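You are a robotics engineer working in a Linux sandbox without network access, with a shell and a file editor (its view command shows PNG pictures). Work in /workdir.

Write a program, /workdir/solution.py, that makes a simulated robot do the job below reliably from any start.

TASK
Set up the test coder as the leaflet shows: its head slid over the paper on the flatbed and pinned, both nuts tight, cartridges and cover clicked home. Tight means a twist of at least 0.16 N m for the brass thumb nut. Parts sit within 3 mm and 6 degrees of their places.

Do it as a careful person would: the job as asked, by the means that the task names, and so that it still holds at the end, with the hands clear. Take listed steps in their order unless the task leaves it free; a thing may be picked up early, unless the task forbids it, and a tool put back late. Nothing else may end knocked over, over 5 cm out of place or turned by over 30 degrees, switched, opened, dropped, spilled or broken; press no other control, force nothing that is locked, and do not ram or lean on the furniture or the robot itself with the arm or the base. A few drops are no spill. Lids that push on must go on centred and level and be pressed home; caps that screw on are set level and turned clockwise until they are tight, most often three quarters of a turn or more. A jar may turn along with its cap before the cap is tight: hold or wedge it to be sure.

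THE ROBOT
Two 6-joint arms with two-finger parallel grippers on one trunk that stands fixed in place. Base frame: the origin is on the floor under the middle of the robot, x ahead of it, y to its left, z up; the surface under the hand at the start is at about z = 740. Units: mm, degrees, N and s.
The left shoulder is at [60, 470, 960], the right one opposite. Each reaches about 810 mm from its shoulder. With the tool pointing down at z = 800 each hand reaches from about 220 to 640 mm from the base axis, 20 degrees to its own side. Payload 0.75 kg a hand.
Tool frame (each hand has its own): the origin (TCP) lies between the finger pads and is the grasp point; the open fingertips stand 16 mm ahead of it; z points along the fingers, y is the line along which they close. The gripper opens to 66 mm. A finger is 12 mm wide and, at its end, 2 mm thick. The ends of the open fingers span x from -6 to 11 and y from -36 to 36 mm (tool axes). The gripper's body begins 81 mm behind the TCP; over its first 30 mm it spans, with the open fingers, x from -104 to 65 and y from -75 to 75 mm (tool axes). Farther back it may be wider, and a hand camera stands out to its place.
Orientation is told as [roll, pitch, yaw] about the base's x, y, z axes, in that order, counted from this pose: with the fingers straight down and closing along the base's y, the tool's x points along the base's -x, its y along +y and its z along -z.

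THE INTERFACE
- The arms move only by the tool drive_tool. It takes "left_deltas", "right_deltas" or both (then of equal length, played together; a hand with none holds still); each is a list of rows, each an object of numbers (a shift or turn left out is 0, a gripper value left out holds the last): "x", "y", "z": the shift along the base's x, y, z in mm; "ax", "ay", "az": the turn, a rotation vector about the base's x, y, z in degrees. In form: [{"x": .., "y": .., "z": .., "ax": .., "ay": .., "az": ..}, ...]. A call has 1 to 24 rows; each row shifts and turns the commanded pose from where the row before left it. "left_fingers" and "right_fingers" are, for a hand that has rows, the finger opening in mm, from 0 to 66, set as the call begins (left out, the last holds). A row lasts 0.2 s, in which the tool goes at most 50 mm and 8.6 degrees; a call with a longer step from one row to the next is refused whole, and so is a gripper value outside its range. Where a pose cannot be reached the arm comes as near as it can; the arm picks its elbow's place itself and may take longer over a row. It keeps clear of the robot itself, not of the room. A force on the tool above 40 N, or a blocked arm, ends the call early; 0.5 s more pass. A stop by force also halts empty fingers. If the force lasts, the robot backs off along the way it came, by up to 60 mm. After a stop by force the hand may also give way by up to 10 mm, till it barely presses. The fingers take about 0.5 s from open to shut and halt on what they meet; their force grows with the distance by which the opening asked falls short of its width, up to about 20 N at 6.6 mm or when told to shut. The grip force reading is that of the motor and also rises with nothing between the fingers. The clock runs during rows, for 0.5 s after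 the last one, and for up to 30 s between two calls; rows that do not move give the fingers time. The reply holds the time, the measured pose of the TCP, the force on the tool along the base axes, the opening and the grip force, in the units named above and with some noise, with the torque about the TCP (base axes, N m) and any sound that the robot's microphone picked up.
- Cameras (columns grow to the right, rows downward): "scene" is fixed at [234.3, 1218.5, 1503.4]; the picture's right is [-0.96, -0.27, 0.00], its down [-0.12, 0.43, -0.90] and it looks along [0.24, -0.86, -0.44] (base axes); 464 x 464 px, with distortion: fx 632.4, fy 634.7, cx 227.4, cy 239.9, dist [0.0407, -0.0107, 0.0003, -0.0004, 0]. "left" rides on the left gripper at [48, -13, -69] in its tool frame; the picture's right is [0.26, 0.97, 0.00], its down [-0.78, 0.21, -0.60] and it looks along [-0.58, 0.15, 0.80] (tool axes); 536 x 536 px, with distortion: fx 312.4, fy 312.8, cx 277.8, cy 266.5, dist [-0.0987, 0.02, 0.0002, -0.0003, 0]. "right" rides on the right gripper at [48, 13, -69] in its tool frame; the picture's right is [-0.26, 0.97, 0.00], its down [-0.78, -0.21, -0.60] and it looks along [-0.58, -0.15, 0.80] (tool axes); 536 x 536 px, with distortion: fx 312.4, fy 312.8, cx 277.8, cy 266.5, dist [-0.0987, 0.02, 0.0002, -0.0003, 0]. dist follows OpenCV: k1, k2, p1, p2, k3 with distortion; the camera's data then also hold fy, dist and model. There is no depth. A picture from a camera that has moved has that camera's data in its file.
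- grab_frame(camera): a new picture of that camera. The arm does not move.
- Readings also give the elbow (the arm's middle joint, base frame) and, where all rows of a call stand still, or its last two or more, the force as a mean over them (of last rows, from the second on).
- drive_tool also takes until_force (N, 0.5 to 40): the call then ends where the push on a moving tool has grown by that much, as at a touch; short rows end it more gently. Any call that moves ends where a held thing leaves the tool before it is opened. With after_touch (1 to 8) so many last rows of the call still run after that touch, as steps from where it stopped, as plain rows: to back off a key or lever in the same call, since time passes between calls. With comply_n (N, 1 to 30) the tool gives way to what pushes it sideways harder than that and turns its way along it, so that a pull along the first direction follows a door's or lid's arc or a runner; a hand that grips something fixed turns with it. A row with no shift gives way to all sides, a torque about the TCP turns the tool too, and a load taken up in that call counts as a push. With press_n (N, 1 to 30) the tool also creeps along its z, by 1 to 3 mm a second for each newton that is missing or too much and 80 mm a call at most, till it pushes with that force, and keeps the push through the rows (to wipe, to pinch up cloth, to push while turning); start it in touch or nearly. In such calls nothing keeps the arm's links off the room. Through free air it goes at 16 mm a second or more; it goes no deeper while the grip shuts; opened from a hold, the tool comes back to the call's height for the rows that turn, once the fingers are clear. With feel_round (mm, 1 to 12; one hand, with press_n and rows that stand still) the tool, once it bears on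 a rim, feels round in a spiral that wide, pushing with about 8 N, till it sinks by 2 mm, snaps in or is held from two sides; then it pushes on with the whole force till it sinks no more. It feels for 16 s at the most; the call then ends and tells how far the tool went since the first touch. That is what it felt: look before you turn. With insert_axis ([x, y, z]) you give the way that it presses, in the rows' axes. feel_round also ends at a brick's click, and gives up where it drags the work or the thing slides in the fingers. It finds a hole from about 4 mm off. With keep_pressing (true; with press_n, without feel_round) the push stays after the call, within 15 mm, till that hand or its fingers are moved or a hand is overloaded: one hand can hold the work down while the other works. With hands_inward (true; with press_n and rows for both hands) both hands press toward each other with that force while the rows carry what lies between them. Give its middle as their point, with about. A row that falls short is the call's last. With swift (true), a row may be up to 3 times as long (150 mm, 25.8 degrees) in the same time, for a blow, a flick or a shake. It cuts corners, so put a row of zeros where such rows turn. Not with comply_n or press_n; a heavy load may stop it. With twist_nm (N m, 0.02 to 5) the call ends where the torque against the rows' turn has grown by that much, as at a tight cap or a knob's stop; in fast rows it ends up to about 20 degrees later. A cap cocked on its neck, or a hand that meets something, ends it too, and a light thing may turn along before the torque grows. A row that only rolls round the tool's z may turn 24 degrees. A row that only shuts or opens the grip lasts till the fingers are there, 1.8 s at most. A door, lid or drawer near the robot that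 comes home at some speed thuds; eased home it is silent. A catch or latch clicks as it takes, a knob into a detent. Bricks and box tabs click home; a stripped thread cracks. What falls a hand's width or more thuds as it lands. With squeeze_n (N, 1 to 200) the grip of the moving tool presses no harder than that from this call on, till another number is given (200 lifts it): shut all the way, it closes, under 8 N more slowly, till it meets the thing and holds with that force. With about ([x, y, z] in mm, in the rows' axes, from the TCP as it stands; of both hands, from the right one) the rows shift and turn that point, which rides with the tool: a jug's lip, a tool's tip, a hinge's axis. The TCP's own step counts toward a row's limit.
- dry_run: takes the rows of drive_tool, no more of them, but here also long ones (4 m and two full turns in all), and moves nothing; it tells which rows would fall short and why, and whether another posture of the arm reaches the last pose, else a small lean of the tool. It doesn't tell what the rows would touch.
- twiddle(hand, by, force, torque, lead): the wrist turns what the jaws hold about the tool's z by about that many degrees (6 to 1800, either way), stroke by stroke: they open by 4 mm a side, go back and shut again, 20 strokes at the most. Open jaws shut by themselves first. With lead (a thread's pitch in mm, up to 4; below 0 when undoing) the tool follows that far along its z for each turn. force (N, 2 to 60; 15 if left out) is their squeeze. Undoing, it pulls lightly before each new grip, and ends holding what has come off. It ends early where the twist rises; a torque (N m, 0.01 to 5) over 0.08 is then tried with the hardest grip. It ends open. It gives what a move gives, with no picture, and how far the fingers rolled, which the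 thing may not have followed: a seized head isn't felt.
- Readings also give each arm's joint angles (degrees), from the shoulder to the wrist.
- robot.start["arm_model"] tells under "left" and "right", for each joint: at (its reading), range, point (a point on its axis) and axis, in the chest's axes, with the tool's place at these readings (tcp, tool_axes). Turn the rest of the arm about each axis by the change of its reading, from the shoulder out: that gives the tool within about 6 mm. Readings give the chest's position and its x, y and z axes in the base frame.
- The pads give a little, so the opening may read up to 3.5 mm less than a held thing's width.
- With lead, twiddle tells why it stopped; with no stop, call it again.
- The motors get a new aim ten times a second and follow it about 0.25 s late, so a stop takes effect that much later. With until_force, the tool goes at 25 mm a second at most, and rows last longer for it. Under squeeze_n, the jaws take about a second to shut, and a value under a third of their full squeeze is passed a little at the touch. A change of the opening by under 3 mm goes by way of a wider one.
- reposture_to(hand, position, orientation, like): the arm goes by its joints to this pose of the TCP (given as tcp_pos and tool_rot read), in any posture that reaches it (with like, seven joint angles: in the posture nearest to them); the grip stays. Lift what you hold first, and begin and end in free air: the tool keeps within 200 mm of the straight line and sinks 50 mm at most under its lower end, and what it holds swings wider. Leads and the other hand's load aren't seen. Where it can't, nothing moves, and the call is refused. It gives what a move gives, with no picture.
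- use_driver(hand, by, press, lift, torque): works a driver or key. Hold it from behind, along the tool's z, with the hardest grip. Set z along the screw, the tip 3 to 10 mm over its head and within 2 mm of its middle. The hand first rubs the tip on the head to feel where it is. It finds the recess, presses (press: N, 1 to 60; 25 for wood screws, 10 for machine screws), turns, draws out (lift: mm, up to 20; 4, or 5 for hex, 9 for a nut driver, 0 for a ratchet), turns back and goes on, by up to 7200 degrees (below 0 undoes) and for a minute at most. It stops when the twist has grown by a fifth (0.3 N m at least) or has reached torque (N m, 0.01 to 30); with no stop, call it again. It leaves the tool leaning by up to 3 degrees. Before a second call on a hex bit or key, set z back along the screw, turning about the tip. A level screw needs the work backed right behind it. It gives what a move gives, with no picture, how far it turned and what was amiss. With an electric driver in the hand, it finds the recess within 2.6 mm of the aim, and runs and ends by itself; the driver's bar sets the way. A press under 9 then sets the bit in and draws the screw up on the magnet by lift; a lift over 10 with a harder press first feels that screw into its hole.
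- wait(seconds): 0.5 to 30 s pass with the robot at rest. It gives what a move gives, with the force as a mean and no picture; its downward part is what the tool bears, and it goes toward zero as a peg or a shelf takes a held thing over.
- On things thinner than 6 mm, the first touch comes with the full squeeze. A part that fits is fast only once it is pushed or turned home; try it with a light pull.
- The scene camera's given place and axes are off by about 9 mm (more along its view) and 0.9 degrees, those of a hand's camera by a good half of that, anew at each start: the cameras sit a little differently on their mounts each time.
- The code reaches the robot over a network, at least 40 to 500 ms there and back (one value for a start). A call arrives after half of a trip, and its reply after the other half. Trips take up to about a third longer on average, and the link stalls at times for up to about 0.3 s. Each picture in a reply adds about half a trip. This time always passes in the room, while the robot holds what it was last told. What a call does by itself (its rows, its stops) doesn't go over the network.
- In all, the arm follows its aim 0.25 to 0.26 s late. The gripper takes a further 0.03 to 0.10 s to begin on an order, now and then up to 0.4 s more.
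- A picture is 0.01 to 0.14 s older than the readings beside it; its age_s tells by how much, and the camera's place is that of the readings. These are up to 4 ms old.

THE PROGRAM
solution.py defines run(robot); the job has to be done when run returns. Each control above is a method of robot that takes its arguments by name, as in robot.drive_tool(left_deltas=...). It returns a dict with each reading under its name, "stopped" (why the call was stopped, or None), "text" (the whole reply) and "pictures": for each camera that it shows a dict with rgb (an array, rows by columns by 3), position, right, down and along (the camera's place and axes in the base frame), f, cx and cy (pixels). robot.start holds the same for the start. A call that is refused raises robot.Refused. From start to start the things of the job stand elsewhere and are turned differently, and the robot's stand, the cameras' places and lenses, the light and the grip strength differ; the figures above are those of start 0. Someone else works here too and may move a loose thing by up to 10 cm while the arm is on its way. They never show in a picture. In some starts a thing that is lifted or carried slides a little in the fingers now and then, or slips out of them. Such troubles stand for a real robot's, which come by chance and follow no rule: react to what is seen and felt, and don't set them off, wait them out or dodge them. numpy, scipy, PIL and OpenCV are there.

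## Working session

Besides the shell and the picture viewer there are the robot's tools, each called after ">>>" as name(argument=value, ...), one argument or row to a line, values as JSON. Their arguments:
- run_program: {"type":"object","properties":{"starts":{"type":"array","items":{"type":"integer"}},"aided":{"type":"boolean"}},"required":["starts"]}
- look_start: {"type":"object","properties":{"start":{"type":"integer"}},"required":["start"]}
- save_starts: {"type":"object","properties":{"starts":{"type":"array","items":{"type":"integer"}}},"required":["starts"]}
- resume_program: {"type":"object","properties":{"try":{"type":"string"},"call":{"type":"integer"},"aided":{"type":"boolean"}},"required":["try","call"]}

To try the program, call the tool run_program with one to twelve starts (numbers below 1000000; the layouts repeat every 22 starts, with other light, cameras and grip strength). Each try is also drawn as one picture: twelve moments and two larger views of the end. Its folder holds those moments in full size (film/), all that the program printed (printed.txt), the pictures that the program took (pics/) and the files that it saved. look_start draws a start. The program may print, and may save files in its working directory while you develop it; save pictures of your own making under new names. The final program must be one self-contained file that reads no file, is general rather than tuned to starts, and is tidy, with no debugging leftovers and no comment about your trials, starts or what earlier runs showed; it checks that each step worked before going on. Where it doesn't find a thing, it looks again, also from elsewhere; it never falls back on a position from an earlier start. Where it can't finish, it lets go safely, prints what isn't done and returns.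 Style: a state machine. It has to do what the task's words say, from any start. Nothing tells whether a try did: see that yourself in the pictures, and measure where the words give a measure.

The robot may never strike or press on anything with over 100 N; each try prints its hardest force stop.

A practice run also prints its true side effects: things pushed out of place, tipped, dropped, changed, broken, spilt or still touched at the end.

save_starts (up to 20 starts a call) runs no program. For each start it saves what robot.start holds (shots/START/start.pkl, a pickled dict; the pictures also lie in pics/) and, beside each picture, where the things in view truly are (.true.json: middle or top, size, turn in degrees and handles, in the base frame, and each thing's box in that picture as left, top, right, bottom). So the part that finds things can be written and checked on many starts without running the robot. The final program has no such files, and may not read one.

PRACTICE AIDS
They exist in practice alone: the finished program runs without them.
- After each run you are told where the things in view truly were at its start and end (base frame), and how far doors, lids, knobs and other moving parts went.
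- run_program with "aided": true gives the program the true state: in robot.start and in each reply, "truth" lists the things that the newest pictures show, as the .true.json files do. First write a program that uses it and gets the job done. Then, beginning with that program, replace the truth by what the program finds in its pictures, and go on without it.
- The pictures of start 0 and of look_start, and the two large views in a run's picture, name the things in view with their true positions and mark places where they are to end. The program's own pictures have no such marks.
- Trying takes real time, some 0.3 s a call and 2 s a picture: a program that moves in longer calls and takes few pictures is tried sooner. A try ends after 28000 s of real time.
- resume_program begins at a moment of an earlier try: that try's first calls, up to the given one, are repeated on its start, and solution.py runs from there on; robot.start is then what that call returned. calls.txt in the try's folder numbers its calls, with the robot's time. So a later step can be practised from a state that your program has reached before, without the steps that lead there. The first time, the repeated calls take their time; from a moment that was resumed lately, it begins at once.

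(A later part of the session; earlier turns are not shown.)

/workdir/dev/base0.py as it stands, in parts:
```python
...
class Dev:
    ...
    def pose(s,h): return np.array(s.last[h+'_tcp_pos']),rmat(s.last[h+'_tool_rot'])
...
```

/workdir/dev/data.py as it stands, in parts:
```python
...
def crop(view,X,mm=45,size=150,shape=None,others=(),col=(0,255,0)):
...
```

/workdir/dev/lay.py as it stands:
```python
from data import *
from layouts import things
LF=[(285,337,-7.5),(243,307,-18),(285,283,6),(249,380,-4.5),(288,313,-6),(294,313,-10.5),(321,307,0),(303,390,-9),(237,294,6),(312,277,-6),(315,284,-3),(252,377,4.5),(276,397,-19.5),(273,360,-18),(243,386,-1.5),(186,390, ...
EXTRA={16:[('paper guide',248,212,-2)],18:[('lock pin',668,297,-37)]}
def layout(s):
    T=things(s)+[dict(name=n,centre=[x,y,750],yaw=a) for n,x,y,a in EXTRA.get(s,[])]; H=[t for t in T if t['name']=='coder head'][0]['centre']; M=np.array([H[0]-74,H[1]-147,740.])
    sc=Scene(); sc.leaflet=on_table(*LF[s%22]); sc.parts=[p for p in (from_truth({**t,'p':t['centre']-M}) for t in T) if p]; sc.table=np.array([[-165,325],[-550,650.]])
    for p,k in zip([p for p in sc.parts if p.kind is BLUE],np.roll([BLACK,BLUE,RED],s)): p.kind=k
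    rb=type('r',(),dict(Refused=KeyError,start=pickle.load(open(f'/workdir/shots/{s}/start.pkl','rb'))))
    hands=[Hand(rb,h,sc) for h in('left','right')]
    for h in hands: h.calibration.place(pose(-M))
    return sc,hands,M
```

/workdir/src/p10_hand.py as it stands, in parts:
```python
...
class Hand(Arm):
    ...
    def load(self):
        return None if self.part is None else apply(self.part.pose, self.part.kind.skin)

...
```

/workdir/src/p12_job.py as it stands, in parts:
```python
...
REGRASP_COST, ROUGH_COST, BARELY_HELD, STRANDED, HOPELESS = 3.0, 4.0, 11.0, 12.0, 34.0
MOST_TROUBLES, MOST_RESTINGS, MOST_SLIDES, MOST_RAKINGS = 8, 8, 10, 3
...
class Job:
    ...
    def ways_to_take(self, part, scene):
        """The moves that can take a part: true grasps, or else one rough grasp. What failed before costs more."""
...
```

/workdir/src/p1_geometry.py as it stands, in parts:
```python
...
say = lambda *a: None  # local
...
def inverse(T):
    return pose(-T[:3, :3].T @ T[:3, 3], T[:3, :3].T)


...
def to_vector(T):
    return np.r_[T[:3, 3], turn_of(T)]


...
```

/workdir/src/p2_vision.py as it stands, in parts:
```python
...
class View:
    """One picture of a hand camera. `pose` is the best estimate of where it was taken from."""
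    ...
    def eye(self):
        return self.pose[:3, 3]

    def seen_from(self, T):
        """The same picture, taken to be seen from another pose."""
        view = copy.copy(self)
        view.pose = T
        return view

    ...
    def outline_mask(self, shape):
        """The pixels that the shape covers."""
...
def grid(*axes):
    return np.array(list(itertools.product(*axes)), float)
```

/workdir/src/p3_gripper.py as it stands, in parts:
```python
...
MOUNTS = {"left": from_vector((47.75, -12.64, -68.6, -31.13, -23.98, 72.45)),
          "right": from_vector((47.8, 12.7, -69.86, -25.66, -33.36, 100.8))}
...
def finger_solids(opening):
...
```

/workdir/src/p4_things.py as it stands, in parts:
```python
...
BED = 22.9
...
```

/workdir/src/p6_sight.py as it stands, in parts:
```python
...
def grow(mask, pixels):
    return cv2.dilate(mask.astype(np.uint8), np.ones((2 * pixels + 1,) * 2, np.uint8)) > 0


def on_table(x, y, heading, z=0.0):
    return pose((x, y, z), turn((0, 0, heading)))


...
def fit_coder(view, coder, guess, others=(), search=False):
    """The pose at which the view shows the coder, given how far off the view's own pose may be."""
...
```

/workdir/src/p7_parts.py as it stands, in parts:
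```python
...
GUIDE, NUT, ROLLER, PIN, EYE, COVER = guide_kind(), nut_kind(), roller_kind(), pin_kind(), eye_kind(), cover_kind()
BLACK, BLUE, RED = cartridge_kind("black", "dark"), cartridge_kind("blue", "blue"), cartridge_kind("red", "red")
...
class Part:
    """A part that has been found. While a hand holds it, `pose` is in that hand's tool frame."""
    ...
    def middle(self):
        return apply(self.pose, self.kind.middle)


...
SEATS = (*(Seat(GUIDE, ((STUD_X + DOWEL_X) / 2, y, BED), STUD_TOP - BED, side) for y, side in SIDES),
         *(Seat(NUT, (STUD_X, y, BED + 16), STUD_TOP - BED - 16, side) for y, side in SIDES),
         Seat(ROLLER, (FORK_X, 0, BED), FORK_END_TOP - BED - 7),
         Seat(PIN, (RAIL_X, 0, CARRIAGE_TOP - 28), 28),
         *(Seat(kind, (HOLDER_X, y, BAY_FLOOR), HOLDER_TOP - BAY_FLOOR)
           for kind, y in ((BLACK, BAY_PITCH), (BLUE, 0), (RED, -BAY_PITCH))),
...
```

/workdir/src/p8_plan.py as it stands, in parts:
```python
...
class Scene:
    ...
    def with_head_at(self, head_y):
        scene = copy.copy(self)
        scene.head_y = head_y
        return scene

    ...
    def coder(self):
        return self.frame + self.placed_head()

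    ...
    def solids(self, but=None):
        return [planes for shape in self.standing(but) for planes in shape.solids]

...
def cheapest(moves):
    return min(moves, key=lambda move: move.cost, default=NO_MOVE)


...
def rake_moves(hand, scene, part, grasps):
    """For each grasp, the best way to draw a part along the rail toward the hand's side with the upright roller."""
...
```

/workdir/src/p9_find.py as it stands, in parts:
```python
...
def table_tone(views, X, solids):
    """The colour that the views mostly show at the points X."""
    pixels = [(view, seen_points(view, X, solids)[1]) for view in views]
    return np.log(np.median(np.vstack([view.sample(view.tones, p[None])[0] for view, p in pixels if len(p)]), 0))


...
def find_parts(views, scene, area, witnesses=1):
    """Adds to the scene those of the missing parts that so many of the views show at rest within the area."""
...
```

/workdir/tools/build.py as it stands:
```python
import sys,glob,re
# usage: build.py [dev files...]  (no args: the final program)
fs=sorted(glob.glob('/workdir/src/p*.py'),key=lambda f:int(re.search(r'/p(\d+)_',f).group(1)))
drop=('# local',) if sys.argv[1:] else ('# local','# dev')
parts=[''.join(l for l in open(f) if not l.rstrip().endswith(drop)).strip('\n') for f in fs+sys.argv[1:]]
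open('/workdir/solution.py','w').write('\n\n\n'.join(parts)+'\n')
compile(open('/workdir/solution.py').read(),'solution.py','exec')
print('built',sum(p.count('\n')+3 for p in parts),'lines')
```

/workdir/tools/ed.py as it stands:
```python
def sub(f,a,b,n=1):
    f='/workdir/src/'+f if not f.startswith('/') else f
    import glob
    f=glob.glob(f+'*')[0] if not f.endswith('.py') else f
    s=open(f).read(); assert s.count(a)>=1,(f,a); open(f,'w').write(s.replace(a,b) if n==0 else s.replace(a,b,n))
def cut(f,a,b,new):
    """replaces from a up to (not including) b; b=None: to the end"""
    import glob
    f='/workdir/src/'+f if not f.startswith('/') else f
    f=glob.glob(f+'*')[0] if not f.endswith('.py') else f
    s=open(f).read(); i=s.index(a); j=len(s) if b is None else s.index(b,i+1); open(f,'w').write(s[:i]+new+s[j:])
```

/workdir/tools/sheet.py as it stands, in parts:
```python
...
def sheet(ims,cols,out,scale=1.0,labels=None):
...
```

```bash
cd /workdir; cat > tools/t_1060.py <<'EOF'
import sys,json; sys.path.insert(0,'/workdir/dev')
from lay import *
import p8_plan,p9_find; p8_plan.say=p9_find.say=print
sc,hands,M=layout(4)
p=min(sc.parts,key=lambda p:np.linalg.norm(p.middle[:2]-(191,119)))
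cs=[x for x in sc.parts if x.kind in (BLACK,BLUE,RED)]
for x in cs: x.kind=BLACK if x is p else BLUE if x.middle[0]<0 else RED
sc.parts=[x for x in sc.parts if x.kind not in (GUIDE,NUT,ROLLER) and x is not p]
for s in SEATS[:4]:
    x=Part(s.kind,s.pose); x.seat=s; sc.parts.append(x)
sc.parts.append(Part(ROLLER,on_table(-57,133,120,BED)))
sc.head_y=45; views=[]
for n in (408,410):
    f='runs/049_start1060/pics/%d_left'%n; d=json.load(open(f+'.json')); d['rgb']=cv2.imread(f+'.png')[:,:,::-1]
    v=View(d); v.blind=grow(v.seen_from(MOUNTS['left']).outline_mask(finger_solids(66)),8); v.pose=pose(-M)@v.told
    fit=fit_coder(v,sc.coder(),np.eye(4),sc.solids(),True); v.pose=inverse(fit.pose)@v.pose; print(n,fit.share,fit.expected); views.append(v)
t=table_tone(views,grid(np.arange(-100,300,10),np.arange(240,500,10),[1]),sc.coder().solids+sc.solids())
for v in views: v.table_tone=t
n=len(sc.parts); find_parts(views,sc,np.array([(52,325),(45,325.)]),2)
J=Job.__new__(Job); J.hands=hands; J.tried=[]; ims=[]
for p in sc.parts[n:]:
    print(p.kind.name,p.middle,to_vector(p.pose),p.fit.likeness)
    for s in (sc.with_head_at(0),sc):
        m=cheapest(J.ways_to_take(p,s)); print('take',m.cost,getattr(m,'trial',''))
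    print('rake',min(cheapest(rake_moves(h,sc,p,ROLLER.grasps)).cost for h in hands))
    ims+=[crop(v,p.middle,70,300,p.shape) for v in views]
if ims: sheet(ims,2,'view/a.png')
EOF
python3 tools/t_1060.py; grep -h "REST\|set down\|sees roller\|on bed" runs/050_start2182/say.txt runs/050_start2226/say.txt | head -16 | cut -c1-130
```

```text
408 0.7910448080494924 240.61348042357815
410 0.8116365954782386 929.4543268443211
black cartridge [203.4 198.8   9.9] [195.8 169.8   9.9  15.4 119.5 119.5] 0.8527795132051396
take 7.4941527715021135 [ 36.   -0.  -50.1  -3.6   3.5  31.1   0.3   0.1]
take 7.4941527715021135 [ 36.   -0.  -50.1  -3.6   3.5  31.1   0.3   0.1]
   swept gap 7.9 left
   swept gap 7.9 right
rake 2.34553310798961
[45]    sees roller 0.89 0.90 160 [ 1.3 -0.1 -0.1 -0.  -0.   0.1]
[52] REST cost 12.5 [-78.6 132.2  22.9   0.    0.  160. ] lean 8
[57]   set down [ 0.1 -0.7 -0.3]
[62]    sees roller 0.28 0.29 114 [ 3.2 -1.6  0.  -0.   0.   2.6]
[85]    on bed 20 ('0.91 0.91 397', array([-27.1, 127.1,  22.7,  -0. ,  -0. ,  51.1]))
[89]    sees roller 0.92 0.94 142 [ 0.2 -0.8 -0.2  0.   0.  -0. ]
[112] REST cost 5.5 [-78.6 132.2  22.9   0.    0.   20. ] lean 52
[117]   set down [-0.   0.9  0.1]
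[127]    sees roller 0.80 0.82 155 [-0.9  0.7 -0.1  0.   0.  -0.3]
[194] REST cost 3.3 [-73.2 111.5  22.9  -0.1  -0.1  46.3] lean 45
[199]   set down [-0.9 -0.5 -0.5]
[49]    sees roller 0.85 0.87 154 [ 1.4 -0.2  0.2 -0.  -0.   0. ]
[56] REST cost 12.6 [-82.  134.4  22.9   0.    0.  160. ] lean 8
[61]   set down [ 0.6 -0.3 -0.2]
[66]    sees roller 0.86 0.88 109 [-0.3  0.  -0.1  0.1 -0.  -0.1]
[88] REST cost 4.1 [-82.  134.4  22.9   0.    0.    0. ] lean 38
```

```bash
cd /workdir; wc -l src/*; grep -n "STRANDED\|MOST_RAKINGS\|rakings\|restings" src/*
```

```text
   311 src/p10_hand.py
   340 src/p11_handling.py
   404 src/p12_job.py
   211 src/p1_geometry.py
   201 src/p2_vision.py
    64 src/p3_gripper.py
    71 src/p4_things.py
   310 src/p5_arm.py
    89 src/p6_sight.py
   162 src/p7_parts.py
   415 src/p8_plan.py
   314 src/p9_find.py
  2892 total
src/p12_job.py:6:REGRASP_COST, ROUGH_COST, BARELY_HELD, STRANDED, HOPELESS = 3.0, 4.0, 11.0, 12.0, 34.0
src/p12_job.py:7:MOST_TROUBLES, MOST_RESTINGS, MOST_SLIDES, MOST_RAKINGS = 8, 8, 10, 3
src/p12_job.py:29:        self.stranded, self.raked, self.rakings_left = None, None, MOST_RAKINGS
src/p12_job.py:32:        self.troubles, self.restings, self.slides = (collections.Counter() for _ in range(3))
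src/p12_job.py:136:        if self.restings[self.seat] + self.troubles[self.seat] >= MOST_RESTINGS - 2:
src/p12_job.py:138:        elif self.seat.kind is ROLLER and self.rakings_left and self.stranded is None:
src/p12_job.py:200:        detour = REGRASP_COST * (1 + self.restings[self.seat])
src/p12_job.py:221:            return (all(cheapest(self.ways_to_take(part, each)).cost > STRANDED for each in (scene.with_head_at(0), scene))
src/p12_job.py:228:        say('STRANDED', stranded and (stranded.kind.name, stranded.middle))  # dev
src/p12_job.py:232:        self.stranded, self.rakings_left = stranded, 0 if stranded is None else self.rakings_left - 1
src/p12_job.py:249:        for part in scene.loose(self.seat.kind) if self.restings[self.seat] + self.troubles[self.seat] < 3 else ():
src/p12_job.py:263:            if cost == np.inf or self.restings[self.seat] > MOST_RESTINGS:
src/p12_job.py:279:            self.restings[self.seat] += 1
src/p12_job.py:306:        self.restings[self.seat] += 1
```

```bash
cd /workdir; cat src/p12_job.py
```

```text
from p11_handling import *  # local
# ---------------------------------------------------------------------------------------------
# The job, as a state machine. Each state is a method that returns the next state.
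# ---------------------------------------------------------------------------------------------

REGRASP_COST, ROUGH_COST, BARELY_HELD, STRANDED, HOPELESS = 3.0, 4.0, 11.0, 12.0, 34.0
MOST_TROUBLES, MOST_RESTINGS, MOST_SLIDES, MOST_RAKINGS = 8, 8, 10, 3
HEAD_ASIDE = 45.0  # where the head leaves room for raking, well short of its place
WITHIN_REACH = np.array([(170.0, 780.0), (-720.0, 740.0)])
HEAD_GRIPS = (((RAIL_X, 0, 116), EX, 40, 0.5), ((HOLDER_X, 31, 60), EX, 49), ((HOLDER_X, -31, 60), EX, 49),
              ((HOLDER_X, RING_Y, 60), EX, 29))
HEAD_GRASPS = [grasp for grip in HEAD_GRIPS for grasp in grasps_round(*grip) if grasp.pose[2, 2] < -0.3]


def cells_of(area, pitch):
    """Points just above the table or the flatbed, all over an area."""
    cells = grid(*(np.arange(low, high + 1, pitch) for low, high in area), [12])
    return cells + np.outer(ground(cells), EZ)


class Job:
    def __init__(self, robot):
        self.robot, self.scene = robot, Scene()
        self.hands = [Handler(robot, name, self.scene) for name in ("left", "right")]
        self.hands[0].other, self.hands[1].other = self.hands[::-1]
        self.seat, self.part, self.move = SEATS[0], None, NO_MOVE
        self.is_direct, self.stance = False, None
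        self.lost_at = None
        self.stranded, self.raked, self.rakings_left = None, None, MOST_RAKINGS
        self.unchecked = [seat for seat in SEATS if seat.is_on_head]
        self.tried = []
        self.troubles, self.restings, self.slides = (collections.Counter() for _ in range(3))

    def run(self):
        state = self.survey
        while state is not None:
            say('STATE', state.__name__, 'cpu %.0f' % time.process_time())  # dev
            try:
                state = state()
            except (Trouble, self.robot.Refused) as trouble:
                say('TROUBLE', trouble)  # dev
                state = self.after(trouble, state)

    def after(self, trouble, state):
        """The state that follows a trouble."""
        if isinstance(trouble, Missing):
            self.forget(trouble.part, trouble.place)
        self.troubles[self.seat] += 1
        if self.troubles[self.seat] <= MOST_TROUBLES and state != self.survey:
            return self.recover
        print("Giving up:", trouble)
        return {self.give_up: self.release, self.release: self.report}.get(state, self.give_up)

    def forget(self, part, place):
        self.scene.parts.remove(part)
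        self.lost_at = place

    def survey(self):
        """Finds the coder, calibrates both arms against it and finds the loose parts."""
        scene, left = self.scene, self.hands[0]
        views = {hand: [hand.view_of(self.robot.start["pictures"][hand.name])] for hand in self.hands}
        for hand in self.hands:
            hand.find_own_mount(views[hand])
        if not left.find_coder(views[left][0]):
            for posture in left.outlooks(330)[::7]:
                left.travel(posture, OPEN)
                if left.find_coder(left.snap()):
                    break
            else:
                raise Trouble("the coder is not to be seen")
        scene.is_found = True
        left.other.calibration.place(left.calibration.base)
        scene.reach = WITHIN_REACH + left.calibration.base[:2, 3:]
        cells = cells_of(scene.reach + ((70, -40), (80, -60)), 33)
        need = np.full(len(cells), 2.0)
        for hand in self.hands:
            for view in itertools.islice(hand.look_round(cells, need), 6):
                views[hand].append(view)
                if scene.leaflet is None and len(views[hand]) > 3:
                    leaflet, match = find_leaflet(views[hand], scene.coder())
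                    scene.leaflet = leaflet if match > 0.6 else None
            hand.set_fingers(24)
            views[hand].append(hand.look())
            hand.find_own_mount(views[hand])
            for view in views[hand]:
                view.pose = hand.calibration.tool(view.q) @ hand.calibration.mount
            hand.table_tone[:] = table_tone(views[hand], cells - 11 * EZ, scene.coder().solids + scene.solids())
        views = views[left] + views[left.other]
        scene.table = table_extent(views, scene, scene.reach)
        scene.parts.append(Part(ROLLER, ROLLER_IN_RACK))
        find_parts(views, scene, scene.table)
        say('table', scene.table.ravel(), 'leaflet', None if scene.leaflet is None else to_vector(scene.leaflet), [(p.kind.name, p.middle) for p in scene.parts])  # dev
        return self.choose if len(scene.parts) == len(SEATS) else self.take_stock

    def sweep(self, area, pitch, height):
        """Yields the views taken so far of an area, by the nearer hand first, and notes the parts that they show."""
        cells, views = cells_of(area, pitch), []
        middle, need = cells.mean(0), np.full(len(cells), 2.5)
        for hand in sorted(self.hands, key=lambda each: each.side * apply(inverse(each.calibration.base), middle)[1]):
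            for view in itertools.islice(hand.look_round(cells, need, height), 6):
                views.append(view)
                if len(views) > 1:
                    find_parts(views[-4:], self.scene, area, witnesses=2)
                yield views
        find_parts(views, self.scene, area)
        yield views

    def take_stock(self):
        """Looks closer for parts that the survey did not show, so that the hands keep clear of them from the start."""
        for _ in self.sweep(self.scene.table, 33, 230):
            if len(self.scene.parts) == len(SEATS):
                break
        say('STOCK', len(self.scene.parts), self.scene.parts[-1].kind.name, self.scene.parts[-1].middle)  # dev
        return self.choose

    def open_seats(self):
        parts = [self.scene.part_in(seat) for seat in SEATS]
        return [seat for seat, part in zip(SEATS, parts) if part is None or part.needs_turning]

    def choose(self):
        """Goes on with the first of the leaflet's steps that is not done."""
        scene = self.scene
        if not self.open_seats():
            return self.inspect
        self.seat = self.open_seats()[0]
        if self.raked is not None:
            self.forget(self.raked, self.raked.middle)
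            self.raked = None
        if self.lost_at is not None:
            return self.search
        for nut in scene.loose(NUT) if self.seat.kind is NUT and scene.part_in(self.seat) is None else ():
            if np.linalg.norm(difference(nut.pose, self.seat.pose) * (1, 1, 0.3, 0.2, 0.2, 0)) < 5:
                nut.seat, nut.pose = self.seat, self.seat.pose
        if scene.part_in(self.seat) is not None:
            return self.tighten
        if self.restings[self.seat] + self.troubles[self.seat] >= MOST_RESTINGS - 2:
            self.stranded = None
        elif self.seat.kind is ROLLER and self.rakings_left and self.stranded is None:
            return self.size_up
        if self.seat.kind is PIN and abs(scene.head_y) > 1:
            return self.look_ahead if self.unchecked else self.slide
        return self.fetch if scene.loose(self.seat.kind) else self.search

    def search(self):
        """Looks for a missing part: where it was lost first, then all over the table, then wherever the hands reach."""
        scene, count = self.scene, len(self.scene.parts)
        areas = [(scene.table, 33, 300), (scene.table, 33, 230), (scene.reach, 33, 300)]
        if self.lost_at is not None:
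            middle = np.clip(self.lost_at[:2], *scene.table.T)
            areas.insert(0, (np.clip(middle + [[-140], [140]], *scene.table.T).T, 16, 220))
        self.lost_at = None

        def is_over():
            return len(scene.parts) > count and (scene.loose(self.seat.kind) or scene.part_in(self.seat))

        for area, pitch, height in areas:
            for views in self.sweep(area, pitch, height):
                if is_over():
                    say('found', [(p.kind.name, p.middle, p.pose[2, 2]) for p in scene.parts[count:]])  # dev
                    return self.choose
            find_lodged(views, scene, self.seat)
            for find in (find_on_bed, find_tumbled):
                if not is_over():
                    find(views, scene, self.seat.kind, area)
            if is_over():
                say('found late', [(p.kind.name, p.middle, p.pose[2, 2]) for p in scene.parts[count:]])  # dev
                return self.choose
        self.troubles[self.seat] += MOST_TROUBLES // 2
        raise Trouble("the " + self.seat.name + " is not to be found")

    def moves_onward(self, hand, part, grasps):
        """For each grasp, the move that seats a part; or the move that rakes with it, while another lies stranded."""
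        scene = self.scene.with_head_at(0) if abs(self.scene.head_y) > 1 and self.seat.is_on_head else self.scene
        if self.stranded is not None:
            return rake_moves(hand, scene, self.stranded, grasps)
        return seat_moves(hand, scene.obstacles(part), scene.place_of(self.seat), self.seat, grasps)

    def ways_to_seat(self, part):
        moves = [move for hand in self.hands for move in self.moves_onward(hand, part, part.kind.grasps)]
        if cheapest(moves).cost == np.inf:
            raise Trouble("there is no way to fit the " + self.seat.name)
        return [move for move in moves if move.cost < np.inf]

    def ways_to_take(self, part, scene):
        """The moves that can take a part: true grasps, or else one rough grasp. What failed before costs more."""
        obstacles = scene.obstacles(part)
        moves = [move for hand in self.hands for move in pick_moves(hand, obstacles, part.kind, part.pose, part.kind.grasps)]
        moves = [move for move in moves if move.cost < np.inf]
        for move, tool in itertools.product(moves, self.tried):
            move.cost += 2.0 * (np.linalg.norm(difference(move.tool, tool) * (0.5, 0.5, 0.5, 1, 1, 1)) < 15)
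        if cheapest(moves).cost > 2 * ROUGH_COST:
            rough = cheapest([rough_move(hand, obstacles, part, len(self.tried)) for hand in self.hands])
            if rough.cost + ROUGH_COST < min(cheapest(moves).cost, HOPELESS):
                return [rough]
        return moves

    def best_way_to_take(self, part, may_fit):
        """The cost of a part up to its seat, whether it gets there without a rest, and the move to take it with."""
        moves, onward = self.ways_to_take(part, self.scene), self.ways_to_seat(part)
        detour = REGRASP_COST * (1 + self.restings[self.seat])
        if not moves or moves[0].grasp.is_rough:
            return cheapest(moves).cost + ROUGH_COST + 2 * detour, False, cheapest(moves)
        then = {(way.hand, way.grasp): way.cost for way in onward if may_fit}
        options = [(move.cost + then.get((move.hand, move.grasp), np.inf), True, move) for move in moves]
        if min(option[0] for option in options) > cheapest(onward).cost + cheapest(moves).cost + detour:
            relay = Relay(self.scene, self.scene.lasting_obstacles(part), part.kind, onward)
            for margin in (5, np.inf):
                for move in sorted(moves, key=lambda move: move.cost)[:70]:
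                    if move.cost + detour + relay.then.min() < min(option[0] for option in options):
                        options.append((move.cost + detour + relay.estimate(move.hand, move.grasp, margin), False, move))
                if min(option[0] for option in options) < np.inf:
                    break
        return min(options, key=lambda option: option[0])

    def size_up(self):
        """While the roller is still loose, looks for a part that no hand can take but the roller can rake in."""
        def raking_cost(part, setting):
            return min(cheapest(rake_moves(hand, setting, part, ROLLER.grasps)).cost for hand in self.hands)

        def is_stranded(part):
            return (all(cheapest(self.ways_to_take(part, each)).cost > STRANDED for each in (scene.with_head_at(0), scene))
                    and any(raking_cost(part, each) < np.inf for each in (cleared, scene)))

        scene, cleared = self.scene, self.scene.with_head_at(HEAD_ASIDE)
        parts = [part for kind in (BLACK, BLUE, RED, COVER, EYE) for part in scene.loose(kind)]
        stranded = next(filter(is_stranded, parts), None)
        for part in scene.loose(BLACK): say('SIZE', to_vector(part.pose), part.middle, [round(cheapest(self.ways_to_take(part, each)).cost, 1) for each in (scene.with_head_at(0),)], [round(raking_cost(part, each), 1) for each in (scene,)], to_vector(scene.leaflet))  # dev
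        say('STRANDED', stranded and (stranded.kind.name, stranded.middle))  # dev
        if stranded is not None and scene.head_y > HEAD_ASIDE + 5:
            if raking_cost(stranded, cleared) < raking_cost(stranded, scene) - 1:
                return self.make_way
        self.stranded, self.rakings_left = stranded, 0 if stranded is None else self.rakings_left - 1
        return self.choose

    def make_way(self):
        """Shifts the head out of the raking hand's way."""
        return self.slide(HEAD_ASIDE)

    def rake(self):
        """Draws the stranded part into reach with the held roller. Once that is laid down, the part is looked for anew."""
        self.raked, self.stranded, self.is_direct = self.stranded, None, False
        say('RAKE cost %.1f' % self.move.cost, 'q', self.move.hand.joints(self.move.tool), 'axle', self.move.place[:3, 1] * 100)  # dev
        self.move.hand.rake(self.raked, self.move)
        return self.rest

    def look_ahead(self):
        """Before the head is slid, moves out a part that it would then put out of reach."""
        scene, self.seat = self.scene, self.unchecked[0]
        for part in scene.loose(self.seat.kind) if self.restings[self.seat] + self.troubles[self.seat] < 3 else ():
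            later = cheapest(self.ways_to_take(part, scene.with_head_at(0))).cost
            if later > 10 and cheapest(self.ways_to_take(part, scene)).cost < later - 2:
                return self.fetch
        self.unchecked.pop(0)
        return self.choose

    def fetch(self):
        """Grips a part for the seat at hand."""
        may_fit = not self.seat.is_on_head or abs(self.scene.head_y) <= 1 or not self.scene.loose(PIN)
        for _ in range(4):
            (cost, self.is_direct, self.move), self.part = min(
                ((self.best_way_to_take(part, may_fit), part) for part in self.scene.in_line_for(self.seat)),
                key=lambda option: option[0][0])
            if cost == np.inf or self.restings[self.seat] > MOST_RESTINGS:
                self.troubles[self.seat] += MOST_TROUBLES // 2
                raise Missing(self.part, self.part.middle, "cannot be taken where it seems to lie")
            say('FETCH', self.seat.kind.name, self.move.hand.name, 'cost %.1f %.1f' % (cost, self.move.cost), 'rough' if self.move.grasp.is_rough else 'direct' if self.is_direct else 'staged', 'width', self.move.grasp.width, 'lean %.0f' % angle_between(self.move.tool[:3, 2], -EZ), self.part.middle, getattr(self.move, 'trial', ''))  # dev
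            self.tried.append(self.move.tool)
            goal = self.move.hand.line_up(self.part, self.move)
            if goal is not None:
                self.stance = self.part.kind.resting(self.part.pose[:3, :3]) if self.move.grasp.is_rough else None
                self.move.hand.take_hold(self.part, self.move, goal)
                return self.lift
            self.tried.pop()
        raise Trouble("the " + self.seat.name + " does not lie as it seemed to")

    def lift(self):
        """Lifts the gripped part; one that is barely held is only dragged to where it can be taken more surely."""
        if self.move.grasp.is_rough and self.move.cost > BARELY_HELD and self.move.hand.drag(self.move):
            self.restings[self.seat] += 1
            return self.choose
        self.move.hand.lift(self.move)
        return self.carry

    def carry(self):
        """Decides where the held part goes: to its seat, or to a place where it can be taken anew."""
        hand = self.part.holder
        for grasp in (hand.grasp(), hand.grip) if self.is_direct else ():
            (self.move,) = self.moves_onward(hand, self.part, [grasp])
            if self.move.cost < np.inf:
                return self.fit if self.stranded is None else self.rake
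        return self.rest

    def resting_move(self, hand, onward):
        for stance in [None] if self.stance is None else [self.stance, raised(self.stance, 4)]:
            relay = Relay(self.scene, self.scene.lasting_obstacles(), hand.part.kind, onward, stance)
            move = cheapest([relay.best_move(hand, grasp) for grasp in (hand.grasp(), hand.grip)])
            if move.cost < np.inf:
                return move
        raise Trouble("there is nowhere to set the " + hand.part.kind.name + " down")

    def rest(self):
        """Sets the held part down."""
        hand = self.part.holder
        self.move = self.resting_move(hand, self.ways_to_seat(self.part))
        say('REST cost %.1f' % self.move.cost, to_vector(self.move.place), 'lean %.0f' % angle_between(self.move.tool[:3, 2], -EZ))  # dev
        self.restings[self.seat] += 1
        hand.set_down(self.move)
        return self.choose

    def fit(self):
        """Seats the held part. Should that fail, it is set down and taken anew."""
        say('FIT', self.seat.kind.name, 'cost %.1f' % self.move.cost, 'lean %.0f' % angle_between(self.move.tool[:3, 2], -EZ), 'q', self.move.hand.joints(self.move.tool))  # dev
        hand, self.is_direct = self.move.hand, False
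        hand.fit(self.seat, self.move.place)
        self.tried.clear()
        if self.seat.clicks:
            hand.withdraw()
        elif not self.part.needs_turning:
            hand.check_seated(self.part)
        return self.choose

    def tighten(self):
        nut = self.scene.part_in(self.seat)
        hand = min(self.hands, key=lambda each: np.linalg.norm(apply(each.tool, TIP) - nut.middle))
        off = np.linalg.norm((apply(hand.tool, TIP) - nut.middle) * (1, 1, 0.2))
        if off > 15 or angle_between(hand.tool[:3, 2], -EZ) > 10:
            move = cheapest(self.ways_to_seat(nut))
            hand, hand.width = move.hand, move.grasp.width
            hand.travel(hand.joints(raised(move.tool, HOVER)), OPEN)
        hand.tighten(nut)
        nut.needs_turning = False
        return self.choose

    def slide(self, end=0.0):
        """Slides the head toward its place over the paper, or another end, as far as one grip allows."""
        scene, start = self.scene, self.scene.head_y
        self.slides[self.seat] += 1
        for share in (1, 0.6, 0.35) if self.slides[self.seat] <= MOST_SLIDES else ():
            target = start + share * (end - start)
            move = cheapest([head_move(hand, scene, target, grasp) for hand in self.hands for grasp in HEAD_GRASPS])
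            if move.cost < (7 if share == 1 else np.inf):
                say('SLIDE', move.hand.name, 'cost %.1f' % move.cost, 'to', target, 'width', move.grasp.width, 'lean %.0f' % angle_between(move.tool[:3, 2], -EZ))  # dev
                move.hand.slide_head(move, target)
                return self.choose
        self.troubles[self.seat] += MOST_TROUBLES
        raise Trouble("the head cannot be slid over the paper")

    def recover(self):
        """Gets the hands into free air after a trouble."""
        for hand in self.hands:
            if not hand.is_parked:
                if hand.part is None:
                    hand.set_fingers(hand.opening + LET_GO)
                if apply(hand.tool, TIP)[2] < CARRIAGE_TOP + HOVER:
                    hand.withdraw()
                if self.seat.kind is PIN:
                    hand.measure_head(hand.look(with_head=False))
        return self.choose if all(hand.part is None for hand in self.hands) else self.carry

    def inspect(self):
        """Looks the finished coder over; a part that has left its seat is looked for and fitted again."""
        scene, hand = self.scene, min(self.hands, key=lambda each: each.is_parked)
        parts = [part for part in scene.parts if part.kind in (ROLLER, PIN, COVER, EYE)]
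        tops = np.array([apply(part.pose, (part.kind.height + 3) * EZ) for part in parts])
        views = list(itertools.islice(hand.look_round(tops, np.full(len(tops), 2.0), 260), 2))
        for part in parts:
            fit, _ = fit_seated(views, part.seat, part.pose, scene.coder().solids + scene.solids(part))
            say('  INSPECT', part.kind.name, '%.2f %.0f excess %.1f' % (fit.share, fit.expected, _))  # dev
            if fit.share < 0.3 and fit.expected > 40:
                raise Missing(part, part.middle)
        return self.finish

    def finish(self):
        for hand in self.hands:
            hand.park()
        return self.report

    def give_up(self):
        """Sets down what is held and takes the hands away."""
        for hand in self.hands:
            if hand.part is not None:
                hand.set_down(self.resting_move(hand, [Move(0.0, hand, grasp=hand.grip)]))
            elif not hand.is_parked and self.scene.is_found:
                hand.set_fingers(hand.opening + LET_GO)
                hand.withdraw()
        return self.finish() if self.scene.is_found else self.report

    def release(self):
        """Where a held part cannot be carried anywhere, lowers it onto what lies below and lets go of it."""
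        for hand in self.hands:
            if hand.part is not None:
                drops = np.arange(0, 300, 2.0)
                is_down = (hand.rooms_after(np.outer(drops, -EZ)) < 1) | (drops == drops[-1])
                hand.glide(raised(hand.tool, -drops[is_down.argmax()]), 3.0, free=False)
                hand.let_go(hand.tool @ hand.part.pose)
        return self.give_up()

    def report(self):
        undone = [seat.name for seat in self.open_seats()] + ["head over the paper"] * int(abs(self.scene.head_y) > 3)
        print("Not done: " + ", ".join(undone) if undone else "The coder is set up.")


def run(robot):
    Job(robot).run()
```

```bash
cd /workdir; diff bak/src_048/p11_handling.py src/p11_handling.py; grep -n "def rake" -A32 src/p11_handling.py; grep -n "def rake_moves" -A42 src/p8_plan.py; cat dev/x_rake.py; cat tools/t_1060.py
```

```text
9a10
> RAKE_SLOPE = ((0.1, 5), (0.3, -1), (0.5, -3.5), (0.75, -4), (1, -4.5))  # a rake that rose would tip the part over
296,297c297,298
<         descent = [(0, height, pace) for height, pace in ((RAKE_HOVER, 5.0), (15, 8.0), (0, 3.0), (0, 3.0))]
<         stroke = [(share * RAKE_STROKE, 0, 2.0) for share in (0.12, 0.3, 0.5, 0.75, 1)]
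---
>         descent = [(0, height, pace) for height, pace in ((RAKE_HOVER, 5.0), (18, 8.0), (5, 3.0), (5, 3.0))]
>         stroke = [(share * RAKE_STROKE, height, 2.0) for share, height in RAKE_SLOPE]
290:    def rake(self, part, move):
291-        """Lowers the upright roller behind a part and draws that along, as far as the hand goes freely."""
292-        def drawn():
293-            return self.miss(self.over(move.place, 0), apply(self.part.pose, RAKE_TIP)) @ move.way
294-
295-        self.travel(self.joints(self.over(move.place, RAKE_HOVER)))
296-        self.look()
297-        descent = [(0, height, pace) for height, pace in ((RAKE_HOVER, 5.0), (18, 8.0), (5, 3.0), (5, 3.0))]
298-        stroke = [(share * RAKE_STROKE, height, 2.0) for share, height in RAKE_SLOPE]
299-        for length, height, pace in descent + stroke:
300-            self.glide(self.over(shifted(move.place, length * move.way), height), pace)
301-            say('  RAKED', length, height, self.miss(self.over(move.place, 0), apply(self.part.pose, RAKE_TIP)), self.force)  # dev
302-            if self.reply["stopped"] or length > 0 and drawn() < length - RAKE_GAP:
303-                break
304-        back = np.clip(drawn(), 0, 2 * RAKE_GAP)
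305-        part.pose = shifted(part.pose, max(drawn() - back, 0) * move.way)
306-        self.glide(shifted(self.tool, -back * move.way), 2.0, free=False)
307-        self.leave(RAKE_HOVER * EZ)
308-
309-    def measure_head(self, view):
310-        """Finds how far along its rail the head stands."""
311-        scene = self.scene
312-        fit = fit_shape([view], scene.head, pose((0, scene.head_y, 0)), (0.3, 10, 0.3, 0.1, 0.1, 0.1), (16, 10, 6, 4, 3, 2),
313-                        pose((HOLDER_X, scene.head_y, HOLDER_TOP)), scene.frame.solids + self.screens())
314-        say('   head %.2f %.0f' % (fit.share, fit.expected), to_vector(fit.pose))  # dev
315-        if fit.share > 0.5 and fit.expected > 30:
316-            scene.head_y = fit.pose[1, 3]
317-        return fit.share > 0.5 and fit.expected > 30
318-
319-    def slide_head(self, move, target):
320-        """Grips the head and slides it along its rail."""
321-        scene, start = self.scene, self.scene.head_y
322-        self.travel(self.joints(shifted(move.tool, move.way)), move.opening)
288:def rake_moves(hand, scene, part, grasps):
289-    """For each grasp, the best way to draw a part along the rail toward the hand's side with the upright roller."""
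290-    way = -hand.side * EY
291-    obstacles, angles = scene.obstacles(part), grid((0, 2.5, 5), np.arange(-15, 16, 5), np.arange(0, 360, 5))
292-    swept = apply(part.pose, part.kind.skin) + np.multiply.outer(np.linspace(0, RAKE_STROKE, 6), way)[:, None]
293-    is_free = obstacles.gaps(swept + 8 * EZ).min() > 3
294-    say('   swept gap %.1f' % obstacles.gaps(swept + 8 * EZ).min(), hand.name)  # dev
295-    turns = about(0, hand.side * angles[:, 0]) @ about(1, angles[:, 1]) @ about(2, angles[:, 2]) @ ALONG_Y[:3, :3]
296-    back = ((part.middle - apply(part.pose, part.kind.points)) @ way).max() + RAKE_TIP[2] + RAKE_GAP
297-    places = np.tile(np.eye(4), (len(turns), 1, 1))
298-    places[:, :3, :3], places[:, :3, 3] = turns, part.middle * (1, 1, 0) - back * way + 8 * EZ - turns @ RAKE_TIP
299-    moves = [NO_MOVE] * len(grasps)
300-    for k, grasp in enumerate(grasps):
301-        if is_free and np.linalg.norm(apply(grasp.pose, PINCH) - RAKE_TIP) > 95 and -0.9 < grasp.pose[1, 2] < -0.5:
302-            tools, load = places @ grasp.pose, apply(inverse(grasp.pose), ROLLER.skin)
303-            costs = np.max([way_costs(hand, obstacles, raised(tools, -RAKE_SAG), grasp.width, each, load, FINE)
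304-                            for each in (RAKE_STROKE * way, RAKE_HOVER * EZ)], 0) + np.square(angles[:, 0] / 6)
305-            best = costs.argmin()
306-            moves[k] = Move(costs[best], hand, tools[best], way, grasp.width, grasp, places[best])
307-    return moves
308-
309-
310-def head_move(hand, scene, target, grasp):
311-    """The move that grips the head with this grasp, at what it costs along the way to the target."""
312-    opening, costs = grasp.width + 12, []
313-    for head_y in (target, (scene.head_y + target) / 2, scene.head_y):
314-        tool = shifted(grasp.pose, head_y * EY)
315-        if reach_costs(hand, tool[None])[0] == np.inf:
316-            return NO_MOVE
317-        costs.append(way_costs(hand, scene.with_head_at(head_y).obstacles(), tool[None], opening, HOVER * EZ)[0])
318-    return Move(np.mean(costs) + grasp.cost, hand, tool, HOVER * EZ, opening, grasp)
319-
320-
321-def free_spots(scene, obstacles, radius):
322-    """Places on the table or the flatbed with that much room round them."""
323-    spots = grid(*(np.arange(low + radius + 25, high - radius - 25, 26) for low, high in scene.table), [0])
324-    spots[:, 2] = ground(spots)
325-    ring = np.vstack([np.c_[circle(0, 0, r, 10), np.zeros(10)] for r in (radius / 2, radius)])
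326-    X = spots[:, None] + ring
327-    spots = spots[((ground(X) == spots[:, 2:]) & ~on_rack(X)).all(1)]
328-    columns = spots[:, None] + np.vstack([ring + z * EZ for z in (12, 35, 60)])
329-    return spots[obstacles.gaps(columns, 12).min(1) > 10]
330-
# shortened job: roller, pin, black cartridge only; some starts rake high so that the cartridge tips
def open_seats(self):
    return [seat for seat in SEATS[4:7] if self.scene.part_in(seat) is None]
Job.open_seats=open_seats
Job.inspect=Job.finish
def main(robot):
    global RAKE_SLOPE
    mode=int(robot.start['pictures']['left']['f']*10)%2
    if mode: RAKE_SLOPE=((0.1,5),(0.3,14),(0.5,14),(0.75,6),(1,0))
    print('mode','TIP' if mode else 'new')
    Job(robot).run()
import sys,json; sys.path.insert(0,'/workdir/dev')
from lay import *
import p8_plan,p9_find; p8_plan.say=p9_find.say=print
sc,hands,M=layout(4)
p=min(sc.parts,key=lambda p:np.linalg.norm(p.middle[:2]-(191,119)))
cs=[x for x in sc.parts if x.kind in (BLACK,BLUE,RED)]
for x in cs: x.kind=BLACK if x is p else BLUE if x.middle[0]<0 else RED
sc.parts=[x for x in sc.parts if x.kind not in (GUIDE,NUT,ROLLER) and x is not p]
for s in SEATS[:4]:
    x=Part(s.kind,s.pose); x.seat=s; sc.parts.append(x)
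sc.parts.append(Part(ROLLER,on_table(-57,133,120,BED)))
sc.head_y=45; views=[]
for n in (408,410):
    f='runs/049_start1060/pics/%d_left'%n; d=json.load(open(f+'.json')); d['rgb']=cv2.imread(f+'.png')[:,:,::-1]
    v=View(d); v.blind=grow(v.seen_from(MOUNTS['left']).outline_mask(finger_solids(66)),8); v.pose=pose(-M)@v.told
    fit=fit_coder(v,sc.coder(),np.eye(4),sc.solids(),True); v.pose=inverse(fit.pose)@v.pose; print(n,fit.share,fit.expected); views.append(v)
t=table_tone(views,grid(np.arange(-100,300,10),np.arange(240,500,10),[1]),sc.coder().solids+sc.solids())
for v in views: v.table_tone=t
n=len(sc.parts); find_parts(views,sc,np.array([(52,325),(45,325.)]),2)
J=Job.__new__(Job); J.hands=hands; J.tried=[]; ims=[]
for p in sc.parts[n:]:
    print(p.kind.name,p.middle,to_vector(p.pose),p.fit.likeness)
    for s in (sc.with_head_at(0),sc):
        m=cheapest(J.ways_to_take(p,s)); print('take',m.cost,getattr(m,'trial',''))
    print('rake',min(cheapest(rake_moves(h,sc,p,ROLLER.grasps)).cost for h in hands))
    ims+=[crop(v,p.middle,70,300,p.shape) for v in views]
if ims: sheet(ims,2,'view/a.png')
```

```bash
cd /workdir; PYTHONPATH=tools python3 - <<'E'
from ed import *
sub('p12_job.py',"REGRASP_COST, ROUGH_COST, BARELY_HELD, STRANDED, HOPELESS = 3.0, 4.0, 11.0, 12.0, 34.0","REGRASP_COST, ROUGH_COST, AWKWARD, BARELY_HELD, STRANDED, HOPELESS = 3.0, 4.0, 6.5, 11.0, 12.0, 34.0")
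sub('p12_job.py',"        self.stranded, self.raked, self.rakings_left = None, None, MOST_RAKINGS\n","        self.stranded, self.raked, self.rakings_left, self.kinds_raked = None, None, MOST_RAKINGS, []\n")
sub('p12_job.py',"""            return (all(cheapest(self.ways_to_take(part, each)).cost > STRANDED for each in (scene.with_head_at(0), scene))
""","""            limit = AWKWARD if part.kind in self.kinds_raked else STRANDED
            return (all(cheapest(self.ways_to_take(part, each)).cost > limit for each in (scene.with_head_at(0), scene))
""")
sub('p12_job.py',"""        self.raked, self.stranded, self.is_direct = self.stranded, None, False
""","""        self.raked, self.stranded, self.is_direct = self.stranded, None, False
        self.kinds_raked.append(self.raked.kind)
""")
E
python3 tools/build.py; python3 tools/unused.py; grep -c "say(\|# dev" solution.py; awk 'length>130' solution.py | wc -l; python3 -c "import ast;ast.parse(open('solution.py').read())"; diff bak/final_048.py solution.py; cp solution.py bak/final_051.py; cp -r src bak/src_051; wc solution.py
```

```text
built 2854 lines
0
0
2149a2150
> RAKE_SLOPE = ((0.1, 5), (0.3, -1), (0.5, -3.5), (0.75, -4), (1, -4.5))  # a rake that rose would tip the part over
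2419,2420c2420,2421
<         descent = [(0, height, pace) for height, pace in ((RAKE_HOVER, 5.0), (15, 8.0), (0, 3.0), (0, 3.0))]
<         stroke = [(share * RAKE_STROKE, 0, 2.0) for share in (0.12, 0.3, 0.5, 0.75, 1)]
---
>         descent = [(0, height, pace) for height, pace in ((RAKE_HOVER, 5.0), (18, 8.0), (5, 3.0), (5, 3.0))]
>         stroke = [(share * RAKE_STROKE, height, 2.0) for share, height in RAKE_SLOPE]
2465c2466
< REGRASP_COST, ROUGH_COST, BARELY_HELD, STRANDED, HOPELESS = 3.0, 4.0, 11.0, 12.0, 34.0
---
> REGRASP_COST, ROUGH_COST, AWKWARD, BARELY_HELD, STRANDED, HOPELESS = 3.0, 4.0, 6.5, 11.0, 12.0, 34.0
2488c2489
<         self.stranded, self.raked, self.rakings_left = None, None, MOST_RAKINGS
---
>         self.stranded, self.raked, self.rakings_left, self.kinds_raked = None, None, MOST_RAKINGS, []
2674c2675,2676
<             return (all(cheapest(self.ways_to_take(part, each)).cost > STRANDED for each in (scene.with_head_at(0), scene))
---
>             limit = AWKWARD if part.kind in self.kinds_raked else STRANDED
>             return (all(cheapest(self.ways_to_take(part, each)).cost > limit for each in (scene.with_head_at(0), scene))
2692a2695
>         self.kinds_raked.append(self.raked.kind)
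  2852  17584 144999 solution.py
```

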